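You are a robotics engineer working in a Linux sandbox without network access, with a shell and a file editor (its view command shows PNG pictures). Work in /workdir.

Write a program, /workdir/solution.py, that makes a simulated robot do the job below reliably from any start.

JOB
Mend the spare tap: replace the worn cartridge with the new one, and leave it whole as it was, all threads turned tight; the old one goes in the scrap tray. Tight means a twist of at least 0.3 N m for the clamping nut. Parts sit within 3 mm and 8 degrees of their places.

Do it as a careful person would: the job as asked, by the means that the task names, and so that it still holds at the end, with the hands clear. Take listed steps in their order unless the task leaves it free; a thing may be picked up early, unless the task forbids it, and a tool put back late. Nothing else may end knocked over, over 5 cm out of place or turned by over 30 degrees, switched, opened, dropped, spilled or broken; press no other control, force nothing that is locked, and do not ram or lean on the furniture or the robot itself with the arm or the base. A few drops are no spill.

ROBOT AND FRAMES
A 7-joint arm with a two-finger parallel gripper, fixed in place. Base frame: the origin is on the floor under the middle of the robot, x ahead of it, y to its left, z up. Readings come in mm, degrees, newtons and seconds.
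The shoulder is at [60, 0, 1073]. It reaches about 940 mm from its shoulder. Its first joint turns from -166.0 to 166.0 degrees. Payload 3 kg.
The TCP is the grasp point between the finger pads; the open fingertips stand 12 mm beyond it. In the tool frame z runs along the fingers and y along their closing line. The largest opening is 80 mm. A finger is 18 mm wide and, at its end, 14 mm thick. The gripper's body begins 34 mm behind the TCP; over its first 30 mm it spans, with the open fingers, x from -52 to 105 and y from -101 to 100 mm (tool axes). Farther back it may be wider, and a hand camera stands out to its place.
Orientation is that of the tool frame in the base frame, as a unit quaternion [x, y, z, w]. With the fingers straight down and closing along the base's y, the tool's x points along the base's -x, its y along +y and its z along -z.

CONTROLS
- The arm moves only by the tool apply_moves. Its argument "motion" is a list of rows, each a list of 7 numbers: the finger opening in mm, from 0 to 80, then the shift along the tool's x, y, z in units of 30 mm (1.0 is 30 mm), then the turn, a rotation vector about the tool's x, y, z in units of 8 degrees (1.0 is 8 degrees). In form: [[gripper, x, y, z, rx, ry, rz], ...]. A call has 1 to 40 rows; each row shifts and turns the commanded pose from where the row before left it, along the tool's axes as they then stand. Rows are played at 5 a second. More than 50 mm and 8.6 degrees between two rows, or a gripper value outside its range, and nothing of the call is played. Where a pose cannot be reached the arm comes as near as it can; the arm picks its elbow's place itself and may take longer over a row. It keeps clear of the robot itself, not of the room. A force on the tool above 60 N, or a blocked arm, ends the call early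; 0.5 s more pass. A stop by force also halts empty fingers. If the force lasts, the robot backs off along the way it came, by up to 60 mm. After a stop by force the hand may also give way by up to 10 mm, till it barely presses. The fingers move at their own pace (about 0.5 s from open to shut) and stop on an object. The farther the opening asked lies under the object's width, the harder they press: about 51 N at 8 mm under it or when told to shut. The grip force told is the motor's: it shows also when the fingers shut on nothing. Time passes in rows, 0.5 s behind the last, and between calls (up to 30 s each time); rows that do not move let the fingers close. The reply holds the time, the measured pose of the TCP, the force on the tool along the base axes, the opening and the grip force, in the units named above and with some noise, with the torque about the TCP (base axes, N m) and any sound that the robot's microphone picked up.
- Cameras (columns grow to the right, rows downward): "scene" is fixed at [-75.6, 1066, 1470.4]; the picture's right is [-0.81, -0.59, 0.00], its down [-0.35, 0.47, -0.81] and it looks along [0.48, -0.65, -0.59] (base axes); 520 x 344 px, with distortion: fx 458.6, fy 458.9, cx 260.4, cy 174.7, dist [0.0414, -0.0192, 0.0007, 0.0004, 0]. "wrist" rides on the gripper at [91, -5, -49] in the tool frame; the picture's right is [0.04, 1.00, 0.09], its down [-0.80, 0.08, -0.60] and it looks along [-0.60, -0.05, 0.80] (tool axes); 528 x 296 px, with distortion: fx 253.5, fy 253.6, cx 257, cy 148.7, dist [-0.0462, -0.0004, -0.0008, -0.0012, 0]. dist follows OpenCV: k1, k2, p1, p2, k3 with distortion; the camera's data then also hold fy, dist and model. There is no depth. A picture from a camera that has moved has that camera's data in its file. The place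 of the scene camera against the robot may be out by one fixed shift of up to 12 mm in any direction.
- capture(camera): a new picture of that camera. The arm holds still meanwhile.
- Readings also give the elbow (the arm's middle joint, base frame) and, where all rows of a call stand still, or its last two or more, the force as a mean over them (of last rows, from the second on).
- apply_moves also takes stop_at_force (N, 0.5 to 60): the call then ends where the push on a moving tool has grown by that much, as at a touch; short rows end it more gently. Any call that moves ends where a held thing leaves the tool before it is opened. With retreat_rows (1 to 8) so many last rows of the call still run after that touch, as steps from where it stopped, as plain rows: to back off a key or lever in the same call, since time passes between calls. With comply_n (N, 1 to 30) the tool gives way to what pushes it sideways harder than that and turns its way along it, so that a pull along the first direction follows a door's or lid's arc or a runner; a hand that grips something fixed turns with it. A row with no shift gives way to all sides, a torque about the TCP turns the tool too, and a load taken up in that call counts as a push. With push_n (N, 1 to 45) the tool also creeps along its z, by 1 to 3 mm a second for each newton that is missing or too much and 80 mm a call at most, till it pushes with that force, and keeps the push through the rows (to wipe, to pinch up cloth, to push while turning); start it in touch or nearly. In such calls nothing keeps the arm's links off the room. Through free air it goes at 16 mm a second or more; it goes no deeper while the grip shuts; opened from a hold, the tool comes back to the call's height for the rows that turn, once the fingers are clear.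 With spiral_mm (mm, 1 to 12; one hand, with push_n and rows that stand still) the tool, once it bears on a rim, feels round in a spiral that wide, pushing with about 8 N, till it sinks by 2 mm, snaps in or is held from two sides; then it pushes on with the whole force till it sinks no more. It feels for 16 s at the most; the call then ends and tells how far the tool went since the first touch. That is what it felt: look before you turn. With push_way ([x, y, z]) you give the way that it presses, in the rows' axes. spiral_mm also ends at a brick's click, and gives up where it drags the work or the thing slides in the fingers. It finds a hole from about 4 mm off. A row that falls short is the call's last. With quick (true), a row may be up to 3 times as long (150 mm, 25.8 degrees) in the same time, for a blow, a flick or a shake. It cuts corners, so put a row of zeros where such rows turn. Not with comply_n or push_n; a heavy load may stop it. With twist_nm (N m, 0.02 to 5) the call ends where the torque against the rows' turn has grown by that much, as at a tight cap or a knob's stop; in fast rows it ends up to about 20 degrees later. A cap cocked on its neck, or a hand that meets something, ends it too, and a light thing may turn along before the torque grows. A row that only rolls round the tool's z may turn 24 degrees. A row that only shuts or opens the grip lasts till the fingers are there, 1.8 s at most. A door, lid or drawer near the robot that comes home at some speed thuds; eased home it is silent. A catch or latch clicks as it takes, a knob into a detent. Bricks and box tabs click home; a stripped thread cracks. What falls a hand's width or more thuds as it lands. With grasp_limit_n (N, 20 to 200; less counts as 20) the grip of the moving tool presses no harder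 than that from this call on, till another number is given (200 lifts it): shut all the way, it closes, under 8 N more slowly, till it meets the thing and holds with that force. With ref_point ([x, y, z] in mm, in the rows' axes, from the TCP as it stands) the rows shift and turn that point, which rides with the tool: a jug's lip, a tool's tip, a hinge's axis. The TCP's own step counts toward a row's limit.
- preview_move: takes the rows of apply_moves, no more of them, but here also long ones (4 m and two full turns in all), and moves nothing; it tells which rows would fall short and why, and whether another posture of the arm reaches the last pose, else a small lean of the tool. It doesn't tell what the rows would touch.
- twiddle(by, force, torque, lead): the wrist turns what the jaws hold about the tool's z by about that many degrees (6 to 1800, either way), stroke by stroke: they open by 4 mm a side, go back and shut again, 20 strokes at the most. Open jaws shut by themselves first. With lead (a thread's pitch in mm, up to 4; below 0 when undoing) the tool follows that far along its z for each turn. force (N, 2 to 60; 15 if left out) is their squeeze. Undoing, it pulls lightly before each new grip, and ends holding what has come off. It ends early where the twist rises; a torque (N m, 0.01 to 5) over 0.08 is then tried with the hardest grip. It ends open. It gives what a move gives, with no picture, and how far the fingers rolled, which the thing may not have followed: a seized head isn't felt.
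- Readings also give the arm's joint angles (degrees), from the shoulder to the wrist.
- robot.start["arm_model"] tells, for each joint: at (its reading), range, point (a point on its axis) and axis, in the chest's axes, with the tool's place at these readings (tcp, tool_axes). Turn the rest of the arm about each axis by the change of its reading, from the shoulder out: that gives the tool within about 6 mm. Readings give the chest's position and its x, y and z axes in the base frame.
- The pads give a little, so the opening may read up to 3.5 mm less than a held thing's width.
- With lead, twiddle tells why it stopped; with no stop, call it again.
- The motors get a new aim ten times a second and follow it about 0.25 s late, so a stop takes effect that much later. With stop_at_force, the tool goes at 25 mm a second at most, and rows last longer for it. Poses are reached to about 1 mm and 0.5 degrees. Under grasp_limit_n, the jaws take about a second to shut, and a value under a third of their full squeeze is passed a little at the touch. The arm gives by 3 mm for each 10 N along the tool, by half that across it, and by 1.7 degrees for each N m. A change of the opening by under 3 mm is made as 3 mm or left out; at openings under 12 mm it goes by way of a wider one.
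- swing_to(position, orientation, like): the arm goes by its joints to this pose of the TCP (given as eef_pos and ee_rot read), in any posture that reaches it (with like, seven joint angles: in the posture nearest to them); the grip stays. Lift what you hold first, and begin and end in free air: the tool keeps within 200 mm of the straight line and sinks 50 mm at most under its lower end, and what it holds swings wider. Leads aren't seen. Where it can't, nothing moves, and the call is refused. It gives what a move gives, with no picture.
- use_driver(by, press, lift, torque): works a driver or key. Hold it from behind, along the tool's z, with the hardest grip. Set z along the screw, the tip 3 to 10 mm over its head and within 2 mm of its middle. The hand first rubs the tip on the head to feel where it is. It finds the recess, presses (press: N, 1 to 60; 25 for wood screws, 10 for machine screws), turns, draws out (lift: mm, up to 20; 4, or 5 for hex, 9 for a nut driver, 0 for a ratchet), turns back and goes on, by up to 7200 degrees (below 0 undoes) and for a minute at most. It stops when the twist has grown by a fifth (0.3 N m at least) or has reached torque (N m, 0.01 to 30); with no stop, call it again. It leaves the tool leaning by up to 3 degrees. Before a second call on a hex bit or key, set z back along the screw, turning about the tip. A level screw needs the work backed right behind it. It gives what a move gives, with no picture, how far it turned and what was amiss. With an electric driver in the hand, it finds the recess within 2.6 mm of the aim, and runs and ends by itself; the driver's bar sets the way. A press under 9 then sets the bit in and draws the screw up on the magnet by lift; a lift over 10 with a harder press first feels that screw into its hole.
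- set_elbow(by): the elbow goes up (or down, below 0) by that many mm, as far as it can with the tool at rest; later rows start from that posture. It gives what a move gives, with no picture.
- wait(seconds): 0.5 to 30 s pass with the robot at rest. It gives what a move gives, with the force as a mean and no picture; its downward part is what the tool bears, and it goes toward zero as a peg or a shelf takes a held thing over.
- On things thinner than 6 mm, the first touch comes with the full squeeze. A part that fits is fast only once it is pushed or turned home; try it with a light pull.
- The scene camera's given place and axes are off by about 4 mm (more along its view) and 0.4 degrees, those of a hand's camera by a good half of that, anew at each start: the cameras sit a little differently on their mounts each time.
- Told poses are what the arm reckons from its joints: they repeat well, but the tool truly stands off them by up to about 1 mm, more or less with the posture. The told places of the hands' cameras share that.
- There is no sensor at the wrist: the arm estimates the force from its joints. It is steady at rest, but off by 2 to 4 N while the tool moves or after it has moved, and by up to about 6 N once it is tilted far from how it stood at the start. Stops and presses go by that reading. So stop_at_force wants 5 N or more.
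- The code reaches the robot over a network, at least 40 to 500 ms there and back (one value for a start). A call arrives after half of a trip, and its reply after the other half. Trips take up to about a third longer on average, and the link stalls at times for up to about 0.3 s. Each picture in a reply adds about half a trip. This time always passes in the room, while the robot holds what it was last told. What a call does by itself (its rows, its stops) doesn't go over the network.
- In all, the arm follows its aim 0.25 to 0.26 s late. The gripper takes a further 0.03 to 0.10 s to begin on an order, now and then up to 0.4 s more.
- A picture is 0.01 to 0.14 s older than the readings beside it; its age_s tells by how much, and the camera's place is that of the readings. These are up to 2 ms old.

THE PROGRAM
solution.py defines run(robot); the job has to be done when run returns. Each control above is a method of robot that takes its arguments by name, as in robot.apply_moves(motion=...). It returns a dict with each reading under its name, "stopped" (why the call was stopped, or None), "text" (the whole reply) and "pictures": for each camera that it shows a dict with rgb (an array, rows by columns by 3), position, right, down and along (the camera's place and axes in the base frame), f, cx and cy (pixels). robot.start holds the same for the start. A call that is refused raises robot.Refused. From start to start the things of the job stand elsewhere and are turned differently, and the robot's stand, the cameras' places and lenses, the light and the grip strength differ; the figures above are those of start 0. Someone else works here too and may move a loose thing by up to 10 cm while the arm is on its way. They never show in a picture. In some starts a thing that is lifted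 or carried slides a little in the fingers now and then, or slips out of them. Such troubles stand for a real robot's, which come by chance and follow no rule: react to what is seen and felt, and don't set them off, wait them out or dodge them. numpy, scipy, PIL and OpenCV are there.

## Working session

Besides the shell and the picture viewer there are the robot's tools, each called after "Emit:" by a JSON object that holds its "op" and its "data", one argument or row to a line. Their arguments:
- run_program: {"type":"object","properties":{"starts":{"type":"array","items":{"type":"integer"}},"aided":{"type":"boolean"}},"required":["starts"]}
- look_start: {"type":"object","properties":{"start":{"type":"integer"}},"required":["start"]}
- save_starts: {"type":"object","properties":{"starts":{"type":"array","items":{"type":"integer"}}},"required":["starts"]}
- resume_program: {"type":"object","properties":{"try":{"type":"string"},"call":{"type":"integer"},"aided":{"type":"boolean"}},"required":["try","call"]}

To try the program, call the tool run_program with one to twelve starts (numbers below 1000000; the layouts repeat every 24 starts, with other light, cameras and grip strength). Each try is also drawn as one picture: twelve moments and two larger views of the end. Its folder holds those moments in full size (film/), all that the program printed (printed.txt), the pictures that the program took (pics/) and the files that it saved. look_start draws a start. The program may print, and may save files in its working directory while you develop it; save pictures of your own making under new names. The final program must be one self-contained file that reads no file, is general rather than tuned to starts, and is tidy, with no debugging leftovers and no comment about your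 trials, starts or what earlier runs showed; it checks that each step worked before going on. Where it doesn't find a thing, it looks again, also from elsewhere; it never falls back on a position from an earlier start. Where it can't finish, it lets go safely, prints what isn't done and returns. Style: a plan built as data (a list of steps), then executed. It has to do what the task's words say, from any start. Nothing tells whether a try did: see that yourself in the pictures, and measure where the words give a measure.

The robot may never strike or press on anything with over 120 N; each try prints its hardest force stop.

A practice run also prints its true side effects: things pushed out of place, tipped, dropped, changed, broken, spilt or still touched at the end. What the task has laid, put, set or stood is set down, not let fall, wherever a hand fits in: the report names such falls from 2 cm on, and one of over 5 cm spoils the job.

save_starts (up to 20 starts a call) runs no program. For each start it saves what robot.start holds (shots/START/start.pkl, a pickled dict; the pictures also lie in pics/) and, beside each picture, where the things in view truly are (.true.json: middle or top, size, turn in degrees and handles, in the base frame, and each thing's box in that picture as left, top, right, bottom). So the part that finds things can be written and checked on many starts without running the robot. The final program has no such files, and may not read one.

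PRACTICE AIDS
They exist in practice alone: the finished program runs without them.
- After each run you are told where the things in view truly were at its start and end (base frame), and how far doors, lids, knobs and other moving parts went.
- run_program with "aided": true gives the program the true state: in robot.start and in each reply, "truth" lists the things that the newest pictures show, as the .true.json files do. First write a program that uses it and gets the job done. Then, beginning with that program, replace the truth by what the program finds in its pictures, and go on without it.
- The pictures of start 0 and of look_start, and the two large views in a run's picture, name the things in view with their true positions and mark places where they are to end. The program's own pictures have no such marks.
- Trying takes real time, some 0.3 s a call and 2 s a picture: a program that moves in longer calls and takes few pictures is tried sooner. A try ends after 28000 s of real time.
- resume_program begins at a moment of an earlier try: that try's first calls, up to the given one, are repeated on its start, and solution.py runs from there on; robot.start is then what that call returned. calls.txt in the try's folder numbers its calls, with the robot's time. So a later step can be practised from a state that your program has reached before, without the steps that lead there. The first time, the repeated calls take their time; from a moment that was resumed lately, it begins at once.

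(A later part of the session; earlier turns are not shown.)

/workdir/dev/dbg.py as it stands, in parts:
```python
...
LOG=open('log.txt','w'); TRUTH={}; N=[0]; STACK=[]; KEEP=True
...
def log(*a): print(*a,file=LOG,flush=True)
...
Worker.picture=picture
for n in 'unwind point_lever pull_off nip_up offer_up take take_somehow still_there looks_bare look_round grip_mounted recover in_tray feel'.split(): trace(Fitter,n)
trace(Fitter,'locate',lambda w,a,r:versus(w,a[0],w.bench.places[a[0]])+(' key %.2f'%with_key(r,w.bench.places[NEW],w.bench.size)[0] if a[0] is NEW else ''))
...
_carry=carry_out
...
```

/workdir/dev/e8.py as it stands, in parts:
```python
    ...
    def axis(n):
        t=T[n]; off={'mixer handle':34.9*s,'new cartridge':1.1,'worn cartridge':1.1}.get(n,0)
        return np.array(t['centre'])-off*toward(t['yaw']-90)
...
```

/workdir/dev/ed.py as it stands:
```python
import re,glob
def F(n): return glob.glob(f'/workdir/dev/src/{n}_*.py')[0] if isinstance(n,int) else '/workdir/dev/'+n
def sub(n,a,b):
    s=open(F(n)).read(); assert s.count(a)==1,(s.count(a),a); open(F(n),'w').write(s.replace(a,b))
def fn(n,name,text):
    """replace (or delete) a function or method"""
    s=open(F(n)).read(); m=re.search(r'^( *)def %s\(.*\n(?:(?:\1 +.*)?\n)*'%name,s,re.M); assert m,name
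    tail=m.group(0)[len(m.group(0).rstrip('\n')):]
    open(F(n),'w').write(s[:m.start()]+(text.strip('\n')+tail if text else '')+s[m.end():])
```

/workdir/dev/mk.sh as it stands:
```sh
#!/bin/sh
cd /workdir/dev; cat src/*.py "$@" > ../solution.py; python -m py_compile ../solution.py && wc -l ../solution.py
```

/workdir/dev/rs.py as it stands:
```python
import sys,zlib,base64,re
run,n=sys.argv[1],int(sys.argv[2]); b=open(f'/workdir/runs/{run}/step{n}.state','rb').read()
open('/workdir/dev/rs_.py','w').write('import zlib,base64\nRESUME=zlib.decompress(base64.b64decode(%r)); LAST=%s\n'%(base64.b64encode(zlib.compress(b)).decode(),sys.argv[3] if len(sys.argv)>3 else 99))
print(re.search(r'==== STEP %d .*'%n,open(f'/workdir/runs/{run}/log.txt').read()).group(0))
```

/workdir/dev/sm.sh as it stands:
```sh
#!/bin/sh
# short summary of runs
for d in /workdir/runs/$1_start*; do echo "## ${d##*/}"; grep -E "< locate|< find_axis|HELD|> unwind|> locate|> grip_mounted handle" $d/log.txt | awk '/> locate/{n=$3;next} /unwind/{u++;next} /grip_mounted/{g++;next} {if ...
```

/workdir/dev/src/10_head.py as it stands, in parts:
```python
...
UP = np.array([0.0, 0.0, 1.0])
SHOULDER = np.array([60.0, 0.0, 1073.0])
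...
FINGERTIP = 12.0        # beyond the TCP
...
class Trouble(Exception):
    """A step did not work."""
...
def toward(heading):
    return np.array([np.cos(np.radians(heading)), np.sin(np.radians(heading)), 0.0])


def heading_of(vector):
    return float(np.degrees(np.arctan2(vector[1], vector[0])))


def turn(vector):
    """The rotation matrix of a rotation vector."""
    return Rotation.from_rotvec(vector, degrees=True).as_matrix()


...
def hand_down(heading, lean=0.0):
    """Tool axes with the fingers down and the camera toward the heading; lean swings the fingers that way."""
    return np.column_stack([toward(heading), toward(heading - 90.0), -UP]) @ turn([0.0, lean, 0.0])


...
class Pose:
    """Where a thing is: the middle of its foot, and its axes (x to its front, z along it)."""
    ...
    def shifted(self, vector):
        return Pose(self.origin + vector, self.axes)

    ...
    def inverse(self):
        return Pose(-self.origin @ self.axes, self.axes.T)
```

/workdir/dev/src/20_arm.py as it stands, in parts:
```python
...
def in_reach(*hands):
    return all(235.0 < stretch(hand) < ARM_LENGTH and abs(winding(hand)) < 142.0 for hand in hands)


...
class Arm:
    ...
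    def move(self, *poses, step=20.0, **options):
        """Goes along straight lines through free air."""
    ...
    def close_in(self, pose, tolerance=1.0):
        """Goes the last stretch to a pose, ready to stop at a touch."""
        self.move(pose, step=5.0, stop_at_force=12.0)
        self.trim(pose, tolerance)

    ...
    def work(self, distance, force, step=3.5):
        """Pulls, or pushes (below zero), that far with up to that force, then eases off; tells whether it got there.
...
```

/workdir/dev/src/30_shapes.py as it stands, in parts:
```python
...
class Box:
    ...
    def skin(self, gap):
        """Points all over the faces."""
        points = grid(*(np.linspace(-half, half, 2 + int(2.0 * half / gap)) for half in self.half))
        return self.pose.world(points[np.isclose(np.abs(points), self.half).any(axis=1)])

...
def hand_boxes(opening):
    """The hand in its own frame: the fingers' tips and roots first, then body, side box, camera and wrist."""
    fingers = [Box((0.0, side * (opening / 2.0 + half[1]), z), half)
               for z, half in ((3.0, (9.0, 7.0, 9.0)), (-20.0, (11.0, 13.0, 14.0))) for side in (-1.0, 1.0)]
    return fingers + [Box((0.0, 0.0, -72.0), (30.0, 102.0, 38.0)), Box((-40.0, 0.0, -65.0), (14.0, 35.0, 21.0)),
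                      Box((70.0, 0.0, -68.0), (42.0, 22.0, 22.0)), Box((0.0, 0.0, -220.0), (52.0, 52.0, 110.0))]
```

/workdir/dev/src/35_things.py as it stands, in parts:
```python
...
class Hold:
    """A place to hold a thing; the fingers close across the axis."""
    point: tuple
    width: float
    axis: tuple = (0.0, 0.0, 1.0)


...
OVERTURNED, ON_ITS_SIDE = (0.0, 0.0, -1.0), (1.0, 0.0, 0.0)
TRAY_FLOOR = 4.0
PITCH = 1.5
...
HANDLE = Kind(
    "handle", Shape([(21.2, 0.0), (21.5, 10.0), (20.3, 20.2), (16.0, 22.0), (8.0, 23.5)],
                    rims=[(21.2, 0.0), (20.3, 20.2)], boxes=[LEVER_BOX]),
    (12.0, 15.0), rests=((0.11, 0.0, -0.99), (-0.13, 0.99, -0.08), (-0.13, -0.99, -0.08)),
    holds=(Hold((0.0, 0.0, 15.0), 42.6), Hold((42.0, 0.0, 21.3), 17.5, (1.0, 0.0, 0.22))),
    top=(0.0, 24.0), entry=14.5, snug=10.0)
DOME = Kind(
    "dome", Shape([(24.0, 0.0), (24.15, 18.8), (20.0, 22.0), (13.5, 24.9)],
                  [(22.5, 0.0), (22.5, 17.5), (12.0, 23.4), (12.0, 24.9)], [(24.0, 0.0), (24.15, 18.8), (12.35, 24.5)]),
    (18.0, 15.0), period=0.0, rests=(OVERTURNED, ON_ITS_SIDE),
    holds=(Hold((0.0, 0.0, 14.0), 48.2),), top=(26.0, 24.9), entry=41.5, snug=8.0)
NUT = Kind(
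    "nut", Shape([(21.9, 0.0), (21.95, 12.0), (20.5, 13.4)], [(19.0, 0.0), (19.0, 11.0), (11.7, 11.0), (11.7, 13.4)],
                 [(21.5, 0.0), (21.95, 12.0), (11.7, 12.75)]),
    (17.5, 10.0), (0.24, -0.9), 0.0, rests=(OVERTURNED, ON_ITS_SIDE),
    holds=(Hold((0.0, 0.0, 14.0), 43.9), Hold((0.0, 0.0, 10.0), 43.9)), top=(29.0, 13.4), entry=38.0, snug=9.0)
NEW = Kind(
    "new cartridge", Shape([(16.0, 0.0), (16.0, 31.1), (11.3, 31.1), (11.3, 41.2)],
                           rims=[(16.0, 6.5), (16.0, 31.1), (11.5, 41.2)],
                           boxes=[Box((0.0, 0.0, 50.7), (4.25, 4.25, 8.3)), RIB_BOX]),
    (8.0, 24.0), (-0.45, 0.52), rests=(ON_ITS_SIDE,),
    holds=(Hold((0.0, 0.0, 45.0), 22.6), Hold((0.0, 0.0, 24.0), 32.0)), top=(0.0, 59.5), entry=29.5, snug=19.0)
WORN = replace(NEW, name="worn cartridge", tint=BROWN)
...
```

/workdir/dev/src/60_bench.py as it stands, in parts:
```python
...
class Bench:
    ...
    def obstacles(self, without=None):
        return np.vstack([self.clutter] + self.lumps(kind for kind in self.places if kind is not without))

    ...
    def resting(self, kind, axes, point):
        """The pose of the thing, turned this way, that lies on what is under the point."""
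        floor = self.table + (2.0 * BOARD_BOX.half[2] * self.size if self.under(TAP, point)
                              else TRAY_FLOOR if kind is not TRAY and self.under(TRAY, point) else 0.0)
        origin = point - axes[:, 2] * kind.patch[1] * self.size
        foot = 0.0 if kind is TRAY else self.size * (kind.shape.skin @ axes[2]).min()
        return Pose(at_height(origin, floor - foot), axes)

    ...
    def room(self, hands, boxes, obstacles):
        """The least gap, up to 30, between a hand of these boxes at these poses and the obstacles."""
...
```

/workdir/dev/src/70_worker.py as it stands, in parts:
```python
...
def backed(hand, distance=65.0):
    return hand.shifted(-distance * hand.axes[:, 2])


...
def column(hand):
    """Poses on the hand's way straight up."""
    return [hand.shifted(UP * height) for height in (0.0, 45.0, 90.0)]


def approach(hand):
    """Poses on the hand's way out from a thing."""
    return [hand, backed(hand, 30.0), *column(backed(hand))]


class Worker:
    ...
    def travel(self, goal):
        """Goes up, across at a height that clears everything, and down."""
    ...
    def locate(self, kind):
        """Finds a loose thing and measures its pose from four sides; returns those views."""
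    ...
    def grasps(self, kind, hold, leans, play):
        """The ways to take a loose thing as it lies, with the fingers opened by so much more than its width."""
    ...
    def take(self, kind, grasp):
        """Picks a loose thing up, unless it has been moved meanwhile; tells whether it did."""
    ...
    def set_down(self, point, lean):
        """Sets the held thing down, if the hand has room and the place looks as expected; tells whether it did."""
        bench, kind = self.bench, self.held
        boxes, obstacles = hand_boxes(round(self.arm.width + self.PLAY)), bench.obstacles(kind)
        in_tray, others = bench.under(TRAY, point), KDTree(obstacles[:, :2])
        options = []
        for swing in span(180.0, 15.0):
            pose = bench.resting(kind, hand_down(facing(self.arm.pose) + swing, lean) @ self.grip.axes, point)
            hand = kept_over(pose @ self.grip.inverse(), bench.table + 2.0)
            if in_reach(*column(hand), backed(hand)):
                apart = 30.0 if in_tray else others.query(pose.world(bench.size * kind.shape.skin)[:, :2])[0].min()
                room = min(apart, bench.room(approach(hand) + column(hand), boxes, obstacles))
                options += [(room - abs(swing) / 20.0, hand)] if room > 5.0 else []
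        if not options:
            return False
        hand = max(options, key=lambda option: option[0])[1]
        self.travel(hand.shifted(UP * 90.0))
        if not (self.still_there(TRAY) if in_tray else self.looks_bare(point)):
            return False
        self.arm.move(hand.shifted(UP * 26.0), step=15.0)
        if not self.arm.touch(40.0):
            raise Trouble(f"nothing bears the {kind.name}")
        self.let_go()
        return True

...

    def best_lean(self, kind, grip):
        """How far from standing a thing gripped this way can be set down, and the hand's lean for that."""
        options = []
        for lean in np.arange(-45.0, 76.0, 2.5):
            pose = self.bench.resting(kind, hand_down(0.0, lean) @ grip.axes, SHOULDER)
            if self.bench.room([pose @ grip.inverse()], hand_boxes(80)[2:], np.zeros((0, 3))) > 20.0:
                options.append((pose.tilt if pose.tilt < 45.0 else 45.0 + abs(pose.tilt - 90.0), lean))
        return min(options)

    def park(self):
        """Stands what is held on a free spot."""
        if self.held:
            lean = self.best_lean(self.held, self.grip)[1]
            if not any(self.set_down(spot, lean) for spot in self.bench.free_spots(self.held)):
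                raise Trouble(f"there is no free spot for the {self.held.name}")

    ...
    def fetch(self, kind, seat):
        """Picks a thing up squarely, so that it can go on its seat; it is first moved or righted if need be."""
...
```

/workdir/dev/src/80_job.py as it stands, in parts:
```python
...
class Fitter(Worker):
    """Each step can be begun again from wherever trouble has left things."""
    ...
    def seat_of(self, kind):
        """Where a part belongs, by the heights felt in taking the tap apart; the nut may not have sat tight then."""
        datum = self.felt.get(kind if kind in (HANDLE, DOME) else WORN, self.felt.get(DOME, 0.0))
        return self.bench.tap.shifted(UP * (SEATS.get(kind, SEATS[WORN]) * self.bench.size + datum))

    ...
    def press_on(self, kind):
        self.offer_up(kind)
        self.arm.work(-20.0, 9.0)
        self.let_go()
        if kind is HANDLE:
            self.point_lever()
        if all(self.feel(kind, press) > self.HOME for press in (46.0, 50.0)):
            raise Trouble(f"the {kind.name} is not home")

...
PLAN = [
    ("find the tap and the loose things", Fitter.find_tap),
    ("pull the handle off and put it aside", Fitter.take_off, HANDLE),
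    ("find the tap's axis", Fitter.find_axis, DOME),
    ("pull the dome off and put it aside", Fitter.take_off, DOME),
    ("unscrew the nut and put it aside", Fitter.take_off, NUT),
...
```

View /workdir/runs/025_start14/film.png

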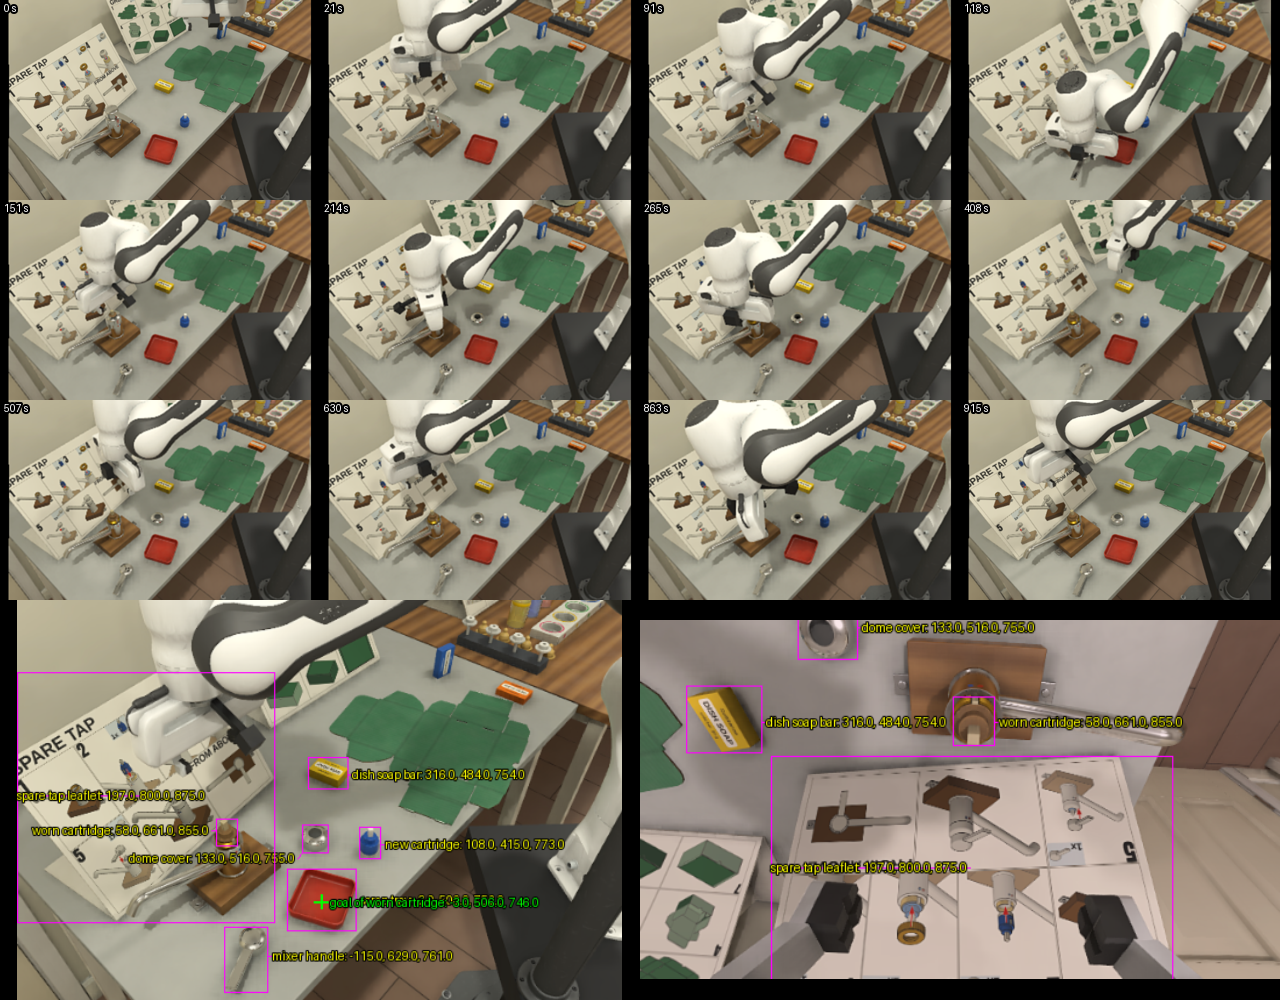

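```bash
cd /workdir/runs
grep -n -B22 "does not go on" 025_start9/log.txt | cut -c1-200; echo; grep -n -B42 "is not home" 025_start12/log.txt | cut -c1-170
```

```text
404-< recognise handle (0.61, [ 48.9 630.6 745.2] h62.1 t0)  cpu5
405-< locate   TRUE-est [1.3 0.3 0.1] yaw 0.9 tilt 0 cpu5
406-> take handle G([ 48.9 630.6 760.2] h-167.9 t180 f192 room 30)
407-    #318 moti=39 t657 [47.9, 630.6, 825.4] h192 q-125 j2 l0 F [0, 0, 0] Tz -0.07 w 58.0 0
408-> still_there handle
409-< still_there  True  cpu0
410-    #320 moti=14 stop=12.0 t660 [49.4, 630.9, 759.2] h192 q-125 j0 l0 F [0, 1, 0] Tz 0.21 w 58.0 0
411-    #321 moti=3 t662 [49.4, 630.9, 759.3] h192 q-125 j0 l0 F [0, 1, 0] Tz 0.2 w 42.3 50
412-    #322 moti=6 t664 [49.0, 630.0, 825.3] h192 q-124 j1 l0 F [-1, 0, -3] Tz -0.24 w 42.3 50
413-< take  True  cpu0
414-    #323 moti=27 t670 [181.3, 644.0, 922.4] h-17 q29 j23 l0 F [-1, 0, -2] Tz -0.15 w 42.3 50
415-    #324 moti=5 stop=12.0 t671 [181.1, 643.6, 902.6] h-17 q29 j23 l0 F [-1, 0, -1] Tz 0.06 w 42.3 50
416-    #325 moti=1 t672 [181.0, 643.5, 902.8] h-17 q29 j23 l0 F [-1, 0, -1] Tz 0.08 w 42.3 50
417-    #326 moti=1 t673 [180.7, 644.8, 902.4] h-17 q29 j23 l0 F [-1, 0, -2] Tz 0.04 w 42.3 50
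418-    #327 moti=1 t674 [181.7, 644.2, 901.9] h-16 q30 j23 l1 F [-1, -1, -2] Tz -0.01 w 42.3 50
419-    #328 moti=1 t675 [181.6, 644.1, 902.8] h-17 q29 j23 l0 F [-1, -1, -1] Tz 0.04 w 42.3 50
420-    #329 moti=14 stop=7.0 t677 [182.1, 644.3, 896.2] h-17 q29 j23 l0 F [0, -1, 0] Tz 0.0 w 42.3 50 stopped in row 7: force
421-  proud 13.3
422-    #330 moti=2 push=10.0 spir=3.0 t681 [182.6, 642.7, 896.1] h-17 q28 j23 l1 F [2, -1, 6] Tz -0.14 w 42.3 50 the tool went since the first touch: [0.5, -1.5, 0.1] stopped in row 2: it sank and be
423-    #331 moti=6 push=2.0 t682 [182.7, 643.4, 895.4] h-17 q28 j23 l2 F [0, 1, 1] Tz -0.13 w 42.3 51
424-  proud 12.5
425-    #332 moti=5 t684 [182.6, 643.1, 918.7] h-17 q29 j24 l1 F [0, -1, -2] Tz -0.15 w 42.3 50
426:PRINT press the handle on: the handle does not go on

228-    #171 moti=1 t356 [516.8, 552.0, 897.6] h194 q-92 j25 l0 F [0, 0, -1] Tz 0.16 w 22.0 64
229-    #172 moti=21 stop=7.0 t360 [516.8, 552.3, 878.2] h194 q-93 j24 l0 F [1, 1, 1] Tz 0.16 w 22.0 65 stopped in row 13: force
230-  proud 15.8
231-  proud 15.8
232-    #173 moti=1 t360 [516.8, 552.3, 878.2] h194 q-93 j24 l0 F [2, 2, 6] Tz 0.17 w 22.0 65
233-    #174 moti=1 t361 [516.8, 552.4, 878.1] h194 q-93 j24 l0 F [0, -4, 13] Tz 0.18 w 22.0 65
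234-    #175 moti=3 t362 [516.9, 552.4, 878.1] h194 q-93 j24 l0 F [3, 0, 2] Tz 0.18 w 22.0 65
235-    #176 moti=3 t364 [516.3, 552.6, 878.0] h194 q-93 j24 l0 F [1, 0, 0] Tz 0.22 w 38.0 0
236-    #177 moti=6 t366 [515.9, 552.7, 943.3] h194 q-92 j26 l0 F [0, 0, 0] Tz -0.03 w 38.0 0
237-> feel new cartridge 46.00
238-    #178 moti=3 t367 [516.8, 552.3, 930.1] h194 q-92 j25 l0 F [0, 1, 1] Tz 0.02 w 0.0 49
239-    #179 moti=26 stop=7.0 t371 [517.2, 552.0, 904.1] h194 q-92 j24 l0 F [0, 0, 1] Tz 0.11 w 0.0 48 stopped in row 17: force
240-    #180 moti=1 t372 [517.2, 552.1, 904.1] h194 q-92 j24 l0 F [-2, -2, 8] Tz 0.12 w 0.0 49
241-    #181 moti=1 t373 [517.4, 552.8, 904.0] h194 q-92 j24 l0 F [0, 1, 12] Tz 0.14 w 0.0 49
242-    #182 moti=1 t373 [517.4, 552.8, 903.8] h194 q-92 j24 l0 F [-1, 1, 17] Tz 0.12 w 0.0 49
243-    #183 moti=1 t374 [517.1, 552.1, 901.4] h194 q-92 j24 l0 F [0, 0, 18] Tz 0.01 w 0.0 49
244-    #184 moti=1 t375 [517.6, 552.3, 899.6] h194 q-92 j24 l0 F [-2, -2, 20] Tz 0.06 w 0.0 49
245-    #185 moti=1 t376 [517.6, 552.3, 899.6] h194 q-92 j24 l1 F [-2, -2, 28] Tz 0.05 w 0.0 48
246-    #186 moti=1 t377 [517.3, 552.3, 899.4] h194 q-92 j24 l0 F [0, -1, 31] Tz 0.11 w 0.0 48
247-    #187 moti=1 t378 [517.9, 552.4, 898.2] h194 q-92 j24 l0 F [-1, -1, 35] Tz 0.15 w 0.0 48
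248-    #188 moti=1 t378 [517.9, 552.8, 897.7] h194 q-92 j24 l0 F [0, -1, 39] Tz 0.2 w 0.0 49
249-    #189 moti=1 t379 [517.9, 552.7, 897.6] h194 q-92 j24 l0 F [2, 2, 45] Tz 0.13 w 0.0 48
250-    #190 moti=1 t380 [518.4, 552.9, 897.4] h194 q-92 j24 l0 F [1, 0, 48] Tz -0.08 w 0.0 48
251-    #191 moti=3 t381 [517.8, 553.1, 897.5] h195 q-91 j24 l0 F [1, 1, 2] Tz 0.0 w 0.0 49
252-    #192 moti=2 t382 [518.0, 552.4, 927.8] h194 q-91 j25 l0 F [0, 0, 0] Tz -0.13 w 0.0 49
253-< feel  8.70  cpu0
254-> feel new cartridge 50.00
255-    #193 moti=3 t384 [516.2, 552.6, 929.9] h194 q-91 j25 l0 F [0, 1, 0] Tz -0.04 w 0.0 49
256-    #194 moti=26 stop=7.0 t388 [516.3, 552.4, 897.5] h194 q-92 j24 l0 F [1, 1, 1] Tz 0.13 w 0.0 48 stopped in row 19: force
257-    #195 moti=1 t389 [516.3, 552.4, 897.5] h194 q-92 j24 l0 F [-1, -2, 8] Tz 0.13 w 0.0 49
258-    #196 moti=1 t390 [516.5, 552.5, 897.4] h194 q-92 j24 l0 F [-3, -3, 13] Tz 0.05 w 0.0 49
259-    #197 moti=1 t391 [516.5, 552.4, 897.4] h194 q-92 j24 l0 F [-2, -2, 17] Tz 0.06 w 0.0 49
260-    #198 moti=1 t392 [516.5, 552.5, 897.4] h194 q-92 j23 l1 F [-1, -3, 23] Tz 0.12 w 0.0 49
261-    #199 moti=1 t392 [516.6, 552.5, 897.3] h194 q-92 j23 l1 F [0, -2, 27] Tz 0.19 w 0.0 49
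262-    #200 moti=1 t393 [516.9, 552.7, 897.3] h194 q-92 j23 l1 F [0, -2, 33] Tz 0.14 w 0.0 48
263-    #201 moti=1 t394 [516.9, 552.7, 897.3] h194 q-92 j24 l1 F [0, -1, 38] Tz 0.1 w 0.0 49
264-    #202 moti=1 t395 [516.9, 552.8, 897.2] h194 q-92 j23 l0 F [0, -4, 45] Tz 0.12 w 0.0 49
265-    #203 moti=1 t396 [516.8, 552.8, 897.2] h194 q-92 j23 l1 F [2, -1, 48] Tz 0.09 w 0.0 48
266-    #204 moti=1 t396 [516.9, 552.9, 897.1] h194 q-92 j23 l1 F [-1, -2, 55] Tz -0.07 w 0.0 49
267-    #205 moti=3 t398 [516.8, 553.0, 897.3] h194 q-92 j23 l0 F [0, 1, 1] Tz 0.09 w 0.0 48
268-    #206 moti=2 t399 [516.7, 552.5, 927.2] h194 q-91 j24 l0 F [0, 0, 0] Tz 0.05 w 0.0 49
269-< feel  8.50  cpu0
270:PRINT press the new cartridge in: the new cartridge is not home
```

```bash
cd /workdir/runs; grep -E "fit_board|find_axis" 025_start12/log.txt | grep '<' | cut -c1-170; sed -n '208,228p;271,345p' 025_start12/log.txt | cut -c1-130 | grep -v "moti=1 " ; ../dev/sm.sh 025 | cut -c1-420 | grep -v "^$" | head -21
```

```text
< fit_board  None [518.4 552.1 736.2] h-165.8 t0 TRUE-est [-1.4 -0.1 -0.1] yaw -0.2 tilt 0 size 1.017 cam [-0.5  1.1 -3.4  0.1  0.2 -0.3] cpu0
< fit_board  None [518.4 552.1 735.7] h-165.7 t0 TRUE-est [-1.4 -0.1  0.3] yaw -0.3 tilt 0 size 1.018 cam [-0.6  1.2 -3.1  0.1  0.2 -0.3] cpu0
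< find_axis  None TRUE-est [ 0.4 -0.2 -0.1] yaw -0.3 tilt 0 cpu0
==== STEP 6 press the new cartridge in call 154
> offer_up new cartridge
> locate new cartridge
    #155 moti=12 t326 [454.9, 261.6, 884.4] h30 q124 j40 l0 F [0, 1, 1] Tz -0.04 w 80.2 0
    #157 moti=14 t329 [458.1, 243.8, 885.2] h-58 q42 j30 l0 F [0, 0, 0] Tz 0.23 w 80.2 0
    #159 moti=14 t333 [441.2, 239.7, 884.5] h214 q-46 j25 l0 F [0, 1, 0] Tz 0.0 w 80.2 0
    #161 moti=14 t337 [436.2, 257.4, 885.2] h126 q-136 j21 l0 F [-1, 0, 0] Tz 0.03 w 80.2 0
< recognise new cartridge (0.61, [446.6 251.2 736.4] h163.3 t0)  cpu2
< locate   TRUE-est [-0.6 -0.5 -0.3] yaw 0.7 tilt 0 key 0.85 cpu2
> take new cartridge G([446.6 251.2 782.2] h163.3 t180 f163 room 30)
    #163 moti=8 t342 [446.4, 251.6, 847.1] h163 q-100 j20 l0 F [0, 0, 0] Tz -0.03 w 39.1 0
> still_there new cartridge
< still_there  True  cpu0
    #165 moti=13 stop=12.0 t345 [446.6, 250.8, 782.4] h163 q-108 j13 l0 F [0, 0, 0] Tz -0.12 w 39.1 0
    #166 moti=3 t346 [446.5, 250.8, 782.5] h163 q-108 j13 l0 F [0, 0, 0] Tz -0.12 w 22.0 65
    #167 moti=6 t348 [445.9, 250.4, 846.9] h163 q-100 j19 l0 F [0, 1, -1] Tz 0.16 w 22.0 65
< take  True  cpu0
    #168 moti=22 t353 [516.1, 552.1, 917.4] h194 q-92 j26 l1 F [0, 0, 0] Tz -0.08 w 22.0 65
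    #169 moti=5 stop=12.0 t355 [516.9, 552.7, 898.0] h195 q-92 j25 l0 F [0, 0, 0] Tz 0.21 w 22.0 65
> recover
    #207 moti=3 t400 [516.6, 552.6, 927.1] h194 q-91 j24 l0 F [0, 0, 0] Tz 0.05 w 0.0 49
    #208 moti=4 t401 [516.3, 552.5, 957.1] h194 q-91 j24 l0 F [0, 1, 0] Tz -0.08 w 0.0 48
> offer_up new cartridge
> pull_off new cartridge
> feel new cartridge
    #209 moti=4 t403 [516.8, 552.5, 930.2] h194 q-90 j24 l0 F [0, 1, 0] Tz 0.05 w 0.0 48
    #210 moti=26 stop=7.0 t407 [516.7, 552.2, 897.2] h194 q-91 j23 l0 F [0, 0, 0] Tz 0.02 w 0.0 48 stopped in row 20: force
    #211 moti=2 t408 [516.5, 552.6, 926.6] h194 q-90 j23 l0 F [0, 0, 0] Tz -0.07 w 0.0 49
< feel  8.40  cpu0
> grip_mounted new cartridge 0.00
    #212 moti=3 t410 [517.1, 551.9, 916.0] h194 q-91 j23 l0 F [0, 1, 1] Tz 0.05 w 39.1 0
    #213 moti=10 stop=12.0 t412 [515.9, 552.2, 869.8] h194 q-91 j21 l0 F [1, 1, 0] Tz 0.05 w 39.1 0
    #214 moti=3 t414 [516.0, 552.5, 869.9] h194 q-91 j22 l0 F [1, 2, 0] Tz 0.04 w 22.0 66
< grip_mounted  [-0.1  0.6 -0. ]  cpu0
    #220 moti=3 t420 [518.1, 552.8, 887.6] h194 q-91 j22 l1 F [-1, 0, -1] Tz -0.19 w 22.0 65
    #221 moti=5 t421 [516.4, 552.2, 917.4] h194 q-90 j22 l0 F [0, 1, 0] Tz 0.1 w 22.0 65
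    #222 moti=14 t425 [406.0, 704.9, 870.9] h194 q-102 j20 l0 F [0, 1, 0] Tz 0.08 w 21.7 65
> looks_bare [407.4 704.5 735.7]
  HELD new cartridge TRUE-est [ 0.4  0.4 -6.9] yaw 10.7 tilt 1
< looks_bare  True  cpu0
    #224 moti=5 t426 [407.0, 703.9, 807.6] h194 q-101 j19 l0 F [0, 1, 1] Tz 0.09 w 21.7 65
    #225 moti=20 stop=7.0 t430 [407.6, 704.5, 788.3] h194 q-101 j19 l0 F [0, 0, 0] Tz 0.34 w 21.7 66 stopped in row 13: force
    #226 moti=3 t431 [406.9, 703.7, 788.6] h194 q-101 j19 l0 F [-1, 1, 0] Tz 0.35 w 37.6 0
    #227 moti=6 t433 [406.9, 703.5, 853.5] h194 q-101 j19 l0 F [-1, 1, -1] Tz -0.05 w 37.6 0
> locate new cartridge
    #228 moti=9 t435 [395.6, 704.3, 892.3] h157 q-138 j14 l0 F [-1, 1, 1] Tz -0.03 w 80.2 0
    #230 moti=14 t439 [407.7, 692.3, 891.9] h245 q-53 j26 l0 F [0, 2, 1] Tz 0.12 w 80.2 0
    #232 moti=14 t443 [420.9, 704.0, 892.5] h-27 q34 j35 l0 F [0, 0, 1] Tz 0.18 w 80.2 0
    #234 moti=14 t446 [398.9, 698.9, 892.6] h61 q109 j48 l10 F [0, 0, 0] Tz 0.06 w 80.2 0
< recognise new cartridge (0.62, [408.5 704.7 736.2] h-154.9 t0)  cpu3
< locate   TRUE-est [-0.5 -0.3 -0.2] yaw -1.1 tilt 0 key 0.55 cpu3
> take new cartridge G([408.5 704.7 782.1] h-164.9 t180 f195 room 6)
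    #236 moti=35 t457 [408.4, 704.9, 846.8] h195 q-101 j20 l0 F [0, 1, 1] Tz 0.1 w 38.8 0
> still_there new cartridge
< still_there  True  cpu0
    #238 moti=13 stop=12.0 t460 [408.2, 704.4, 781.7] h195 q-100 j19 l0 F [0, 1, 0] Tz 0.01 w 38.8 0
    #239 moti=3 t462 [408.2, 704.2, 781.6] h195 q-100 j19 l0 F [0, 1, 0] Tz 0.0 w 22.0 66
    #240 moti=6 t464 [408.7, 704.9, 846.8] h195 q-100 j19 l0 F [0, 1, 0] Tz 0.27 w 22.0 65
< take  True  cpu0
    #241 moti=15 t468 [516.6, 553.1, 917.5] h184 q-99 j20 l0 F [0, 1, -1] Tz 0.25 w 21.7 65
    #242 moti=5 stop=12.0 t469 [516.6, 552.3, 896.8] h184 q-100 j19 l0 F [0, 0, 0] Tz -0.02 w 21.7 65
    #243 moti=21 stop=7.0 t472 [516.7, 552.0, 882.5] h184 q-100 j19 l0 F [0, 0, 0] Tz 0.0 w 21.7 66 stopped in row 11: force
  proud 20.9
    #244 moti=2 push=10.0 spir=3.0 t482 [516.3, 551.9, 880.3] h185 q-100 j18 l2 F [1, 0, 7] Tz 0.04 w 21.7 65 the tool went since 
    #245 moti=6 push=2.0 t484 [516.3, 551.8, 880.3] h185 q-100 j18 l1 F [0, 0, 1] Tz 0.06 w 21.7 65
  proud 18.7
    #248 moti=3 t487 [516.3, 551.8, 880.3] h185 q-100 j18 l2 F [0, 0, 2] Tz 0.07 w 21.7 65
    #249 moti=3 t489 [516.2, 551.9, 879.5] h185 q-100 j18 l2 F [0, 0, 0] Tz 0.02 w 37.6 0
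    #250 moti=6 t490 [514.6, 551.0, 944.3] h185 q-99 j19 l1 F [0, 1, 0] Tz -0.03 w 37.6 0
> feel new cartridge 46.00
    #251 moti=4 t492 [516.3, 552.4, 930.9] h194 q-90 j21 l0 F [1, 0, 1] Tz -0.15 w 0.0 49
    #252 moti=26 stop=7.0 t496 [516.8, 552.4, 902.1] h194 q-90 j20 l0 F [-1, 0, 2] Tz 0.01 w 0.0 49 stopped in row 18: force
    #266 moti=3 t508 [517.7, 552.6, 888.9] h194 q-90 j19 l0 F [-1, 0, 1] Tz 0.12 w 0.0 50
    #267 moti=2 t509 [517.5, 552.5, 918.8] h194 q-90 j20 l0 F [0, 0, 0] Tz 0.01 w 0.0 50
## 025_start0
axis [-0.2 0. -0.7] yaw 0.4 ; scrap [-0.4 -0.2 -0.5] yaw -90.1 ; scrap [-0.4 -0.1 -0.6] yaw -90.0 ; new [-1. -1. -0.5] yaw 0.0 key 0.98 ; nut [-0.3 -1. -0.4] yaw 111.7 ; dome [-0.1 -0.6 -0.6] yaw -0.4 ; handle [-0.6 -0.5 -0.3] yaw -0.6 ; unwinds 1 handle grips 1
new -0.2; nut 4.3; dome 1.0; handle 1.1; feels  0.27 0.38 0.08 0.11 -0.20 -0.13 -0.20 0.10
## 025_start12
axis [ 0.4 -0.2 -0.1] yaw -0.3 ; scrap [-1.4 -0.2 3. ] yaw 179.8 tilt 2 ; scrap [-1.5 -0.1 3. ] yaw 179.7 tilt 2 ; new [-0.6 -0.5 -0.3] yaw 0.7 key 0.85 ; new [-0.5 -0.3 -0.2] yaw -1.1 key 0.55 ; nut [-0.3 -0.1 0.2] yaw -107.6 ; dome [-0.2 -0.6 0.1] yaw -0.2 ; handle [-0.6 0.1 0.3] yaw -0.7 ; unwinds 3 handle grips 1
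new 15.8; new 20.9; SPIRAL nut 8.6; dome 1.2; handle 1.2; feels  -0.07 0.11 0.74 -0.21 8.70 8.50 8.40 0.10 0.15 -0.30 0.10
## 025_start13
axis [-0.5 0.2 -0.5] yaw -0.4 ; scrap [ 0.6 -0.5 -1. ] yaw 90.3 ; scrap [ 0.3 -0.6 -1.1] yaw 90.4 ; new [-0.6 -0.7 -0.3] yaw -0.9 key 1.05 ; nut [-0.6 -0.5 -0.2] yaw 54.6 ; dome [-0.1 -0.3 0. ] yaw 0.3 ; handle [-0.8 -0.4 -0.3] yaw 0.1 ; unwinds 2 handle grips 1
new 12.4; nut 4.6; dome 0.7; handle 1.1; feels  0.36 0.52 1.03 -0.04 0.20 -0.13 -0.40 0.00
## 025_start14
axis [-0.3 -0.2 -0.9] yaw -0.2 ; unwinds 5 handle grips 1
feels  0.37 0.26 1.43
## 025_start15
axis [ 0.6 -0.2 -0.7] yaw -0.2 ; scrap [ 0.9 0.4 -0.8] yaw 90.5 ; scrap [ 0.9 -0.2 0.3] yaw 87.7 ; new [0.6 0.3 0.3] yaw -3.2 key 1.23 ; nut [ 1.1 -0.3 0.1] yaw -135.8 ; dome [ 1.4 -0.1 0.1] yaw -0.3 ; handle [ 0.2 -0.1 0.3] yaw -0.6 ; unwinds 1 handle grips 1
new 14.6; nut 4.5; dome 16.2; SPIRAL handle 0.9; feels  0.10 0.08 0.95 0.18 -0.40 -0.43 -0.20 0.00
## 025_start16
axis [-0.9 0.2 -0.9] yaw -0.2 ; dome [ -0.4 0. -25.5] yaw -129.2 tilt 180 ; scrap [-0.6 -0.1 0.2] yaw -89.6 ; scrap [-1.3 -1.4 -0.3] yaw -89.6 ; new [-0.2 -0.1 -0.3] yaw 2.0 key 1.15 ; nut [-0.1 -0.5 0.1] yaw -29.0 ; dome [ -0.8 0.8 -25.3] yaw 50.8 tilt 180 ;   HELD dome TRUE-est [ 11.4  -3.1 -13.4] yaw -73.4 tilt 93
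dome [ 11.1 -4.8 -12.4] yaw -179.3 tilt 90 ;   HELD dome TRUE-est [ 12.2  -1.3 -12.2] yaw 152.7 tilt 90
dome [ 11.6 -1.1 -12.1] yaw -178.4 tilt 90 ;   HELD dome TRUE-est [ 11.6  -1.8 -12.4] yaw -11.6 tilt 90
dome [ 11.8 -2. -12. ] yaw -178.4 tilt 90 ;   HELD dome TRUE-est [ 12.7  -1.7 -14. ] yaw -148.7 tilt 90
dome [ 11.7 -1.9 -12. ] yaw 1.0 tilt 90 ;   HELD dome TRUE-est [ 11.1  -1.6 -12.6] yaw -92.4 tilt 90
```

```bash
cd /workdir/dev; cat > /tmp/p.py <<'EOF'
import sys; sys.path.insert(0,'/workdir/dev')
from ed import *
sub(35,'''    """A place to hold a thing; the fingers close across the axis."""
    point: tuple
    width: float
    axis: tuple = (0.0, 0.0, 1.0)
''','''    """A place to hold a thing that slants by an angle in the given range; the fingers close across the axis."""
    point: tuple
    width: float
    slants: tuple = (0.0, 90.0)
    axis: tuple = (0.0, 0.0, 1.0)
''')
sub(35,"TRAY_FLOOR =","STANDING, LYING = (0.0, 30.0), (60.0, 90.0)\nTRAY_FLOOR =")
sub(35,"holds=(Hold((0.0, 0.0, 15.0), 42.6), Hold((42.0, 0.0, 21.3), 17.5, (1.0, 0.0, 0.22))),",
"""holds=(Hold((0.0, 0.0, 15.0), 42.6), Hold((42.0, 0.0, 21.3), 17.5, STANDING, (1.0, 0.0, 0.22)),
           Hold((42.0, 0.0, 21.3), 6.0, LYING, (1.0, 0.0, 0.22))),""")
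sub(35,"holds=(Hold((0.0, 0.0, 14.0), 43.9), Hold((0.0, 0.0, 10.0), 43.9)),","holds=(Hold((0.0, 0.0, 14.0), 43.9),),")
sub(35,"holds=(Hold((0.0, 0.0, 45.0), 22.6), Hold((0.0, 0.0, 24.0), 32.0)), top=(0.0, 59.5), entry=29.5, snug=19.0)",
"""holds=(Hold((0.0, 0.0, 45.0), 22.6, STANDING), Hold((0.0, 0.0, 24.0), 32.0),
           Hold((0.0, 0.0, 29.7), 59.5, LYING, (0.0, 1.0, 0.0))),
    top=(0.0, 59.5), entry=29.5, snug=23.0)""")
fn(70,'take_somehow','''
    def tip_over(self, kind):
        """Pushes a flat thing that stands on its edge over onto its foot; tells whether the hand had room for that."""
        bench, pose = self.bench, self.bench.places[kind]
        way, middle = -toward(heading_of(pose.axes[:, 2])), kind.middle(pose, bench.size)
        behind = middle - 30.0 * way + UP * (0.37 * kind.holds[0].width * bench.size + FINGERTIP)
        for lean, swing in product((0.0, 30.0), (0.0, 180.0, 90.0, -90.0)):
            start = Pose(behind, hand_down(heading_of(way) + swing, lean))
            hands = column(start) + column(start.shifted(48.0 * way))
            if in_reach(*hands) and bench.room(hands, hand_boxes(0), bench.obstacles(kind)) > 2.0:
                self.arm.opening = 0.0
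                self.travel(hands[1])
                self.arm.close_in(start)
                bench.places[kind] = pose.shifted(25.0 * way)
                self.arm.move(hands[3], hands[4], step=5.0, stop_at_force=12.0)
                return True
        return False

    def best_grasp(self, kind):
        """The way to take a thing that lets it be stood up best, and how far from standing it would then be."""
        pose = self.bench.places[kind]
        holds = [hold for hold in kind.holds if hold.slants[0] <= min(pose.tilt, 180.0 - pose.tilt) <= hold.slants[1]]
        for hold, play in product(holds, (self.PLAY, self.PLAY / 2.0)):
            options = [(grasp, self.best_lean(kind, grasp.hand.inverse() @ pose)[0])
                       for grasp in self.grasps(kind, hold, np.arange(-35.0, 66.0, 5.0), play)]
            if options:
                return min(options, key=lambda pair: pair[1] - min(pair[0].room, 12.0) - 0.1 * pair[0].hand.tilt)
        return None, np.inf

    def take_somehow(self, kind):
        """Picks up a thing that lies amiss; one on its edge that cannot be stood up so is tipped over instead."""
        grasp, amiss = self.best_grasp(kind)
        on_edge = OVERTURNED in kind.rests and abs(self.bench.places[kind].tilt - 90.0) < 30.0
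        if on_edge and amiss > 45.0 and self.tip_over(kind):
            return
        if not grasp:
            raise Trouble(f"the fingers cannot get at the {kind.name}")
        self.take(kind, grasp)
''')
fn(70,'best_lean','''
    def best_lean(self, kind, grip):
        """How far from standing a thing gripped this way can be set down, and the hand's lean for that.

        If it cannot be stood up, it is best laid on its side, as low as may be.
        """
        bench, options = self.bench, [(np.inf, 0.0)]
        for lean in np.arange(-45.0, 76.0, 2.5):
            pose = bench.resting(kind, hand_down(0.0, lean) @ grip.axes, SHOULDER)
            low = kind.middle(pose, bench.size)[2] < bench.table + 34.0
            if low and bench.room([pose @ grip.inverse()], hand_boxes(80)[2:], np.zeros((0, 3))) > 20.0:
                height = np.ptp(kind.shape.skin @ pose.axes[2])
                options.append((pose.tilt if pose.tilt < STANDING[1] else 45.0 + abs(pose.tilt - 90.0) + height, lean))
        return min(options)
''')
sub(70,'''            if in_reach(*column(hand), backed(hand)):
''','''            hands = approach(hand) + column(hand)
            if pose.tilt > STANDING[1] and not in_tray:     # it will be taken again, from the side of its top
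                hands += approach(Pose(hand.origin + UP * 5.0, hand_down(heading_of(pose.axes[:, 2]), -27.0)))
            if in_reach(*hands):
''')
sub(70,"bench.room(approach(hand) + column(hand), boxes, obstacles))","bench.room(hands, boxes, obstacles))")
sub(80,"self.arm.work(-20.0, 9.0)","self.arm.work(-24.0, 30.0 if kind is NEW else 9.0)     # the cartridge is held till its rib is in the slot")
EOF
python /tmp/p.py
cat > x4.py <<'EOF'
def spoil(f,kind,target):
    """turns a part further from upright"""
    keep=Fitter.best_lean
    def best_lean(self,kind,grip):
        bench,options=self.bench,[(1e9,0.0)]
        for lean in np.arange(-45.0,76.0,2.5):
            pose=bench.resting(kind,hand_down(0.0,lean)@grip.axes,SHOULDER)
            if kind.middle(pose,bench.size)[2]<bench.table+34 and bench.room([pose@grip.inverse()],hand_boxes(80)[2:],np.zeros((0,3)))>20:
                options.append((3*abs(pose.tilt-target)+np.ptp(kind.shape.skin@pose.axes[2]),lean))
        return min(options)
    Fitter.best_lean=best_lean
    try:
        f.locate(kind)
        if kind is HANDLE and target==180:
            p=f.bench.places[kind]; f.bench.places[kind]=p@Pose(UP*24,turn([180,0,0])); f.tip_over(kind)
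        else:
            f.take(kind,f.best_grasp(kind)[0]); f.park()
    finally: Fitter.best_lean=keep
def drill(f):
    for kind,targets in CASES:
        for t in targets: _carry(f,'spoil',spoil,kind,t)
        n=N[0]; log('DROPPED',kind.name)
        ok=_carry(f,'regain '+kind.name,lambda f:f.fetch(kind,f.seat_of(kind))); log('REGAINED',kind.name,ok,N[0]-n)
        _carry(f,'park',Fitter.park)
ATTEMPTS=2
_print0=_print
def print(*a,**k): _print0(*a,**k) if 'file' in k else _print0('PRINT',*a,file=LOG,flush=True)
PLAN[6]=(PLAN[6][0],drill)
CASES=[(HANDLE,[90]),(NEW,[90]),(NUT,[90,180]),(DOME,[90,180]),(HANDLE,[90,180])]
EOF
sed -i "s/for n in 'unwind point_lever/for n in 'tip_over unwind point_lever/" dbg.py
python rs.py 023_start7 6 6; ./mk.sh dbg.py rs_.py x4.py; cat dr.sh
```

```text
==== STEP 6 press the new cartridge in call 166
1568 ../solution.py
#!/bin/sh
awk '/< recognise/{m=$0;sub(/.*\(/,"",m);sub(/,.* t/," t",m);sub(/\).*/,"",m)} /DROPPED/{on=1;printf "\n%s: ",$0;next} /REGAINED/{printf "%s",$0;on=0;next} /PRINT/{printf "%s; ",$0} on&&/< locate/{s=$0;sub(/< locate +(TRUE-est)?/,"",s);sub(/cpu.*/,"",s);sub(/yaw.*tilt/,"T",s);gsub(/ +/," ",s);printf "L(%s %s) ",m,s} on&&/> take /{s=$0;sub(/.* t1/,"t1",s);printf "G(%s ",s}' /workdir/runs/$1/log.txt; echo
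```

Emit:
{"op": "resume_program", "data": {
  "try": "023_start7",
  "call": 166,
  "aided": true
}}

```text
start 7: the program ran to its end; ended at 455 s after 42 calls; force stops 0; side effects: none; picture: runs/026_start7/film.png
truly, at the start (base frame, mm): new cartridge middle [347.0, 599.0, 774.0], turned 51.0 degrees; dome cover middle [474.0, 571.0, 856.0], turned -82.0 degrees; mixer handle middle [438.0, 565.0, 890.0], turned -82.0 degrees; scrap tray top [418.0, 338.0, 747.0], turned -42.0 degrees; green mailer front wall middle [378.0, 38.0, 745.0], turned to 0.0 degrees (shut 90.0, open 0.0); green mailer middle [471.0, 31.0, 745.0], turned -94.0 degrees; green mailer left front ear middle [389.0, 165.0, 745.0], turned to -0.0 degrees (shut 90.0, open 0.0); green mailer left outer wall middle [481.0, 166.0, 745.0], turned to 0.0 degrees (shut 90.0, open 0.0); green mailer left wall top middle [484.0, 200.0, 745.0], turned to 0.0 degrees (shut 90.0, open 0.0); green mailer right front ear middle [369.0, -89.0, 745.0], turned to -0.0 degrees (shut 90.0, open 0.0); green mailer back wall middle [564.0, 24.0, 745.0], turned to -0.0 degrees (shut 90.0, open 0.0); green mailer left inner wall middle [487.0, 235.0, 745.0], turned to 0.0 degrees (shut 90.0, open 0.0); green mailer left back ear middle [572.0, 151.0, 745.0], turned to 0.0 degrees (shut 90.0, open 0.0); green mailer right outer wall middle [460.0, -104.0, 745.0], turned to 0.0 degrees (shut 90.0, open 0.0); green mailer right wall top middle [458.0, -138.0, 745.0], turned to 0.0 degrees (shut 90.0, open 0.0); green mailer right back ear middle [552.0, -103.0, 745.0], turned to 0.0 degrees (shut 90.0, open 0.0)
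truly, at the end (base frame, mm): new cartridge middle [347.0, 599.0, 774.0], turned 51.0 degrees; clamping nut middle [294.0, 691.0, 750.0], turned -138.0 degrees; dome cover middle [383.0, 703.0, 756.0], turned -82.0 degrees; mixer handle middle [266.0, 541.0, 758.0], turned -31.0 degrees; worn cartridge middle [418.0, 340.0, 778.0], turned -85.0 degrees; scrap tray top [418.0, 338.0, 747.0], turned -42.0 degrees; scrap tray middle [418.0, 338.0, 754.0], turned -42.0 degrees; green mailer left inner wall middle [487.0, 235.0, 745.0], turned to 0.0 degrees (shut 90.0, open 0.0); green mailer left wall top middle [484.0, 200.0, 745.0], turned to 0.0 degrees (shut 90.0, open 0.0); green mailer left front ear middle [389.0, 165.0, 745.0], turned to -0.0 degrees (shut 90.0, open 0.0); green mailer left outer wall middle [481.0, 166.0, 745.0], turned to 0.0 degrees (shut 90.0, open 0.0); dish soap bar middle [636.0, 221.0, 754.0], turned -6.0 degrees; green mailer left back ear middle [572.0, 151.0, 745.0], turned to 0.0 degrees (shut 90.0, open 0.0); spare tap leaflet middle [709.0, 590.0, 876.0], turned -81.0 degrees; green mailer front wall middle [378.0, 38.0, 745.0], turned to 0.0 degrees (shut 90.0, open 0.0)
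truly, parts that move: green mailer front wall turns from 90 (shut) to 0 (open) degrees: 0 at the start, 0 to 0 on the way, 0 at the end; green mailer left front ear turns from 90 (shut) to 0 (open) degrees: -0 at the start, -0 to -0 on the way, -0 at the end; green mailer left outer wall turns from 90 (shut) to 0 (open) degrees: 0 at the start, 0 to 0 on the way, 0 at the end; green mailer left wall top turns from 90 (shut) to 0 (open) degrees: 0 at the start, 0 to 0 on the way, 0 at the end; green mailer right front ear turns from 90 (shut) to 0 (open) degrees: -0 at the start, -0 to -0 on the way, -0 at the end; green mailer back wall turns from 90 (shut) to 0 (open) degrees: -0 at the start, -0 to -0 on the way, -0 at the end; green mailer left inner wall turns from 90 (shut) to 0 (open) degrees: 0 at the start, 0 to 0 on the way, 0 at the end; green mailer left back ear turns from 90 (shut) to 0 (open) degrees: 0 at the start, 0 to 0 on the way, 0 at the end
"solution.py", line 717, in chart
    if not len(self.leaflet):
               ^^^^^^^^^^^^
AttributeError: 'Bench' object has no attribute 'leaflet'
```

```bash
cd /workdir/dev; ls ../runs | tail -1; ./dr.sh $(ls ../runs | tail -1)
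```

```text
026_start7

DROPPED handle: PRINT looking for the handle;     ok=_carry(f,'regain '+kind.name,lambda f:f.fetch(kind,f.seat_of(kind))); log('REGAINED',kind.name,ok,N[0]-n)    ok=_carry(f,'regain '+kind.name,lambda f:f.fetch(kind,f.seat_of(kind))); log('REGAINED',kind.name,ok,N[0]-n)
```

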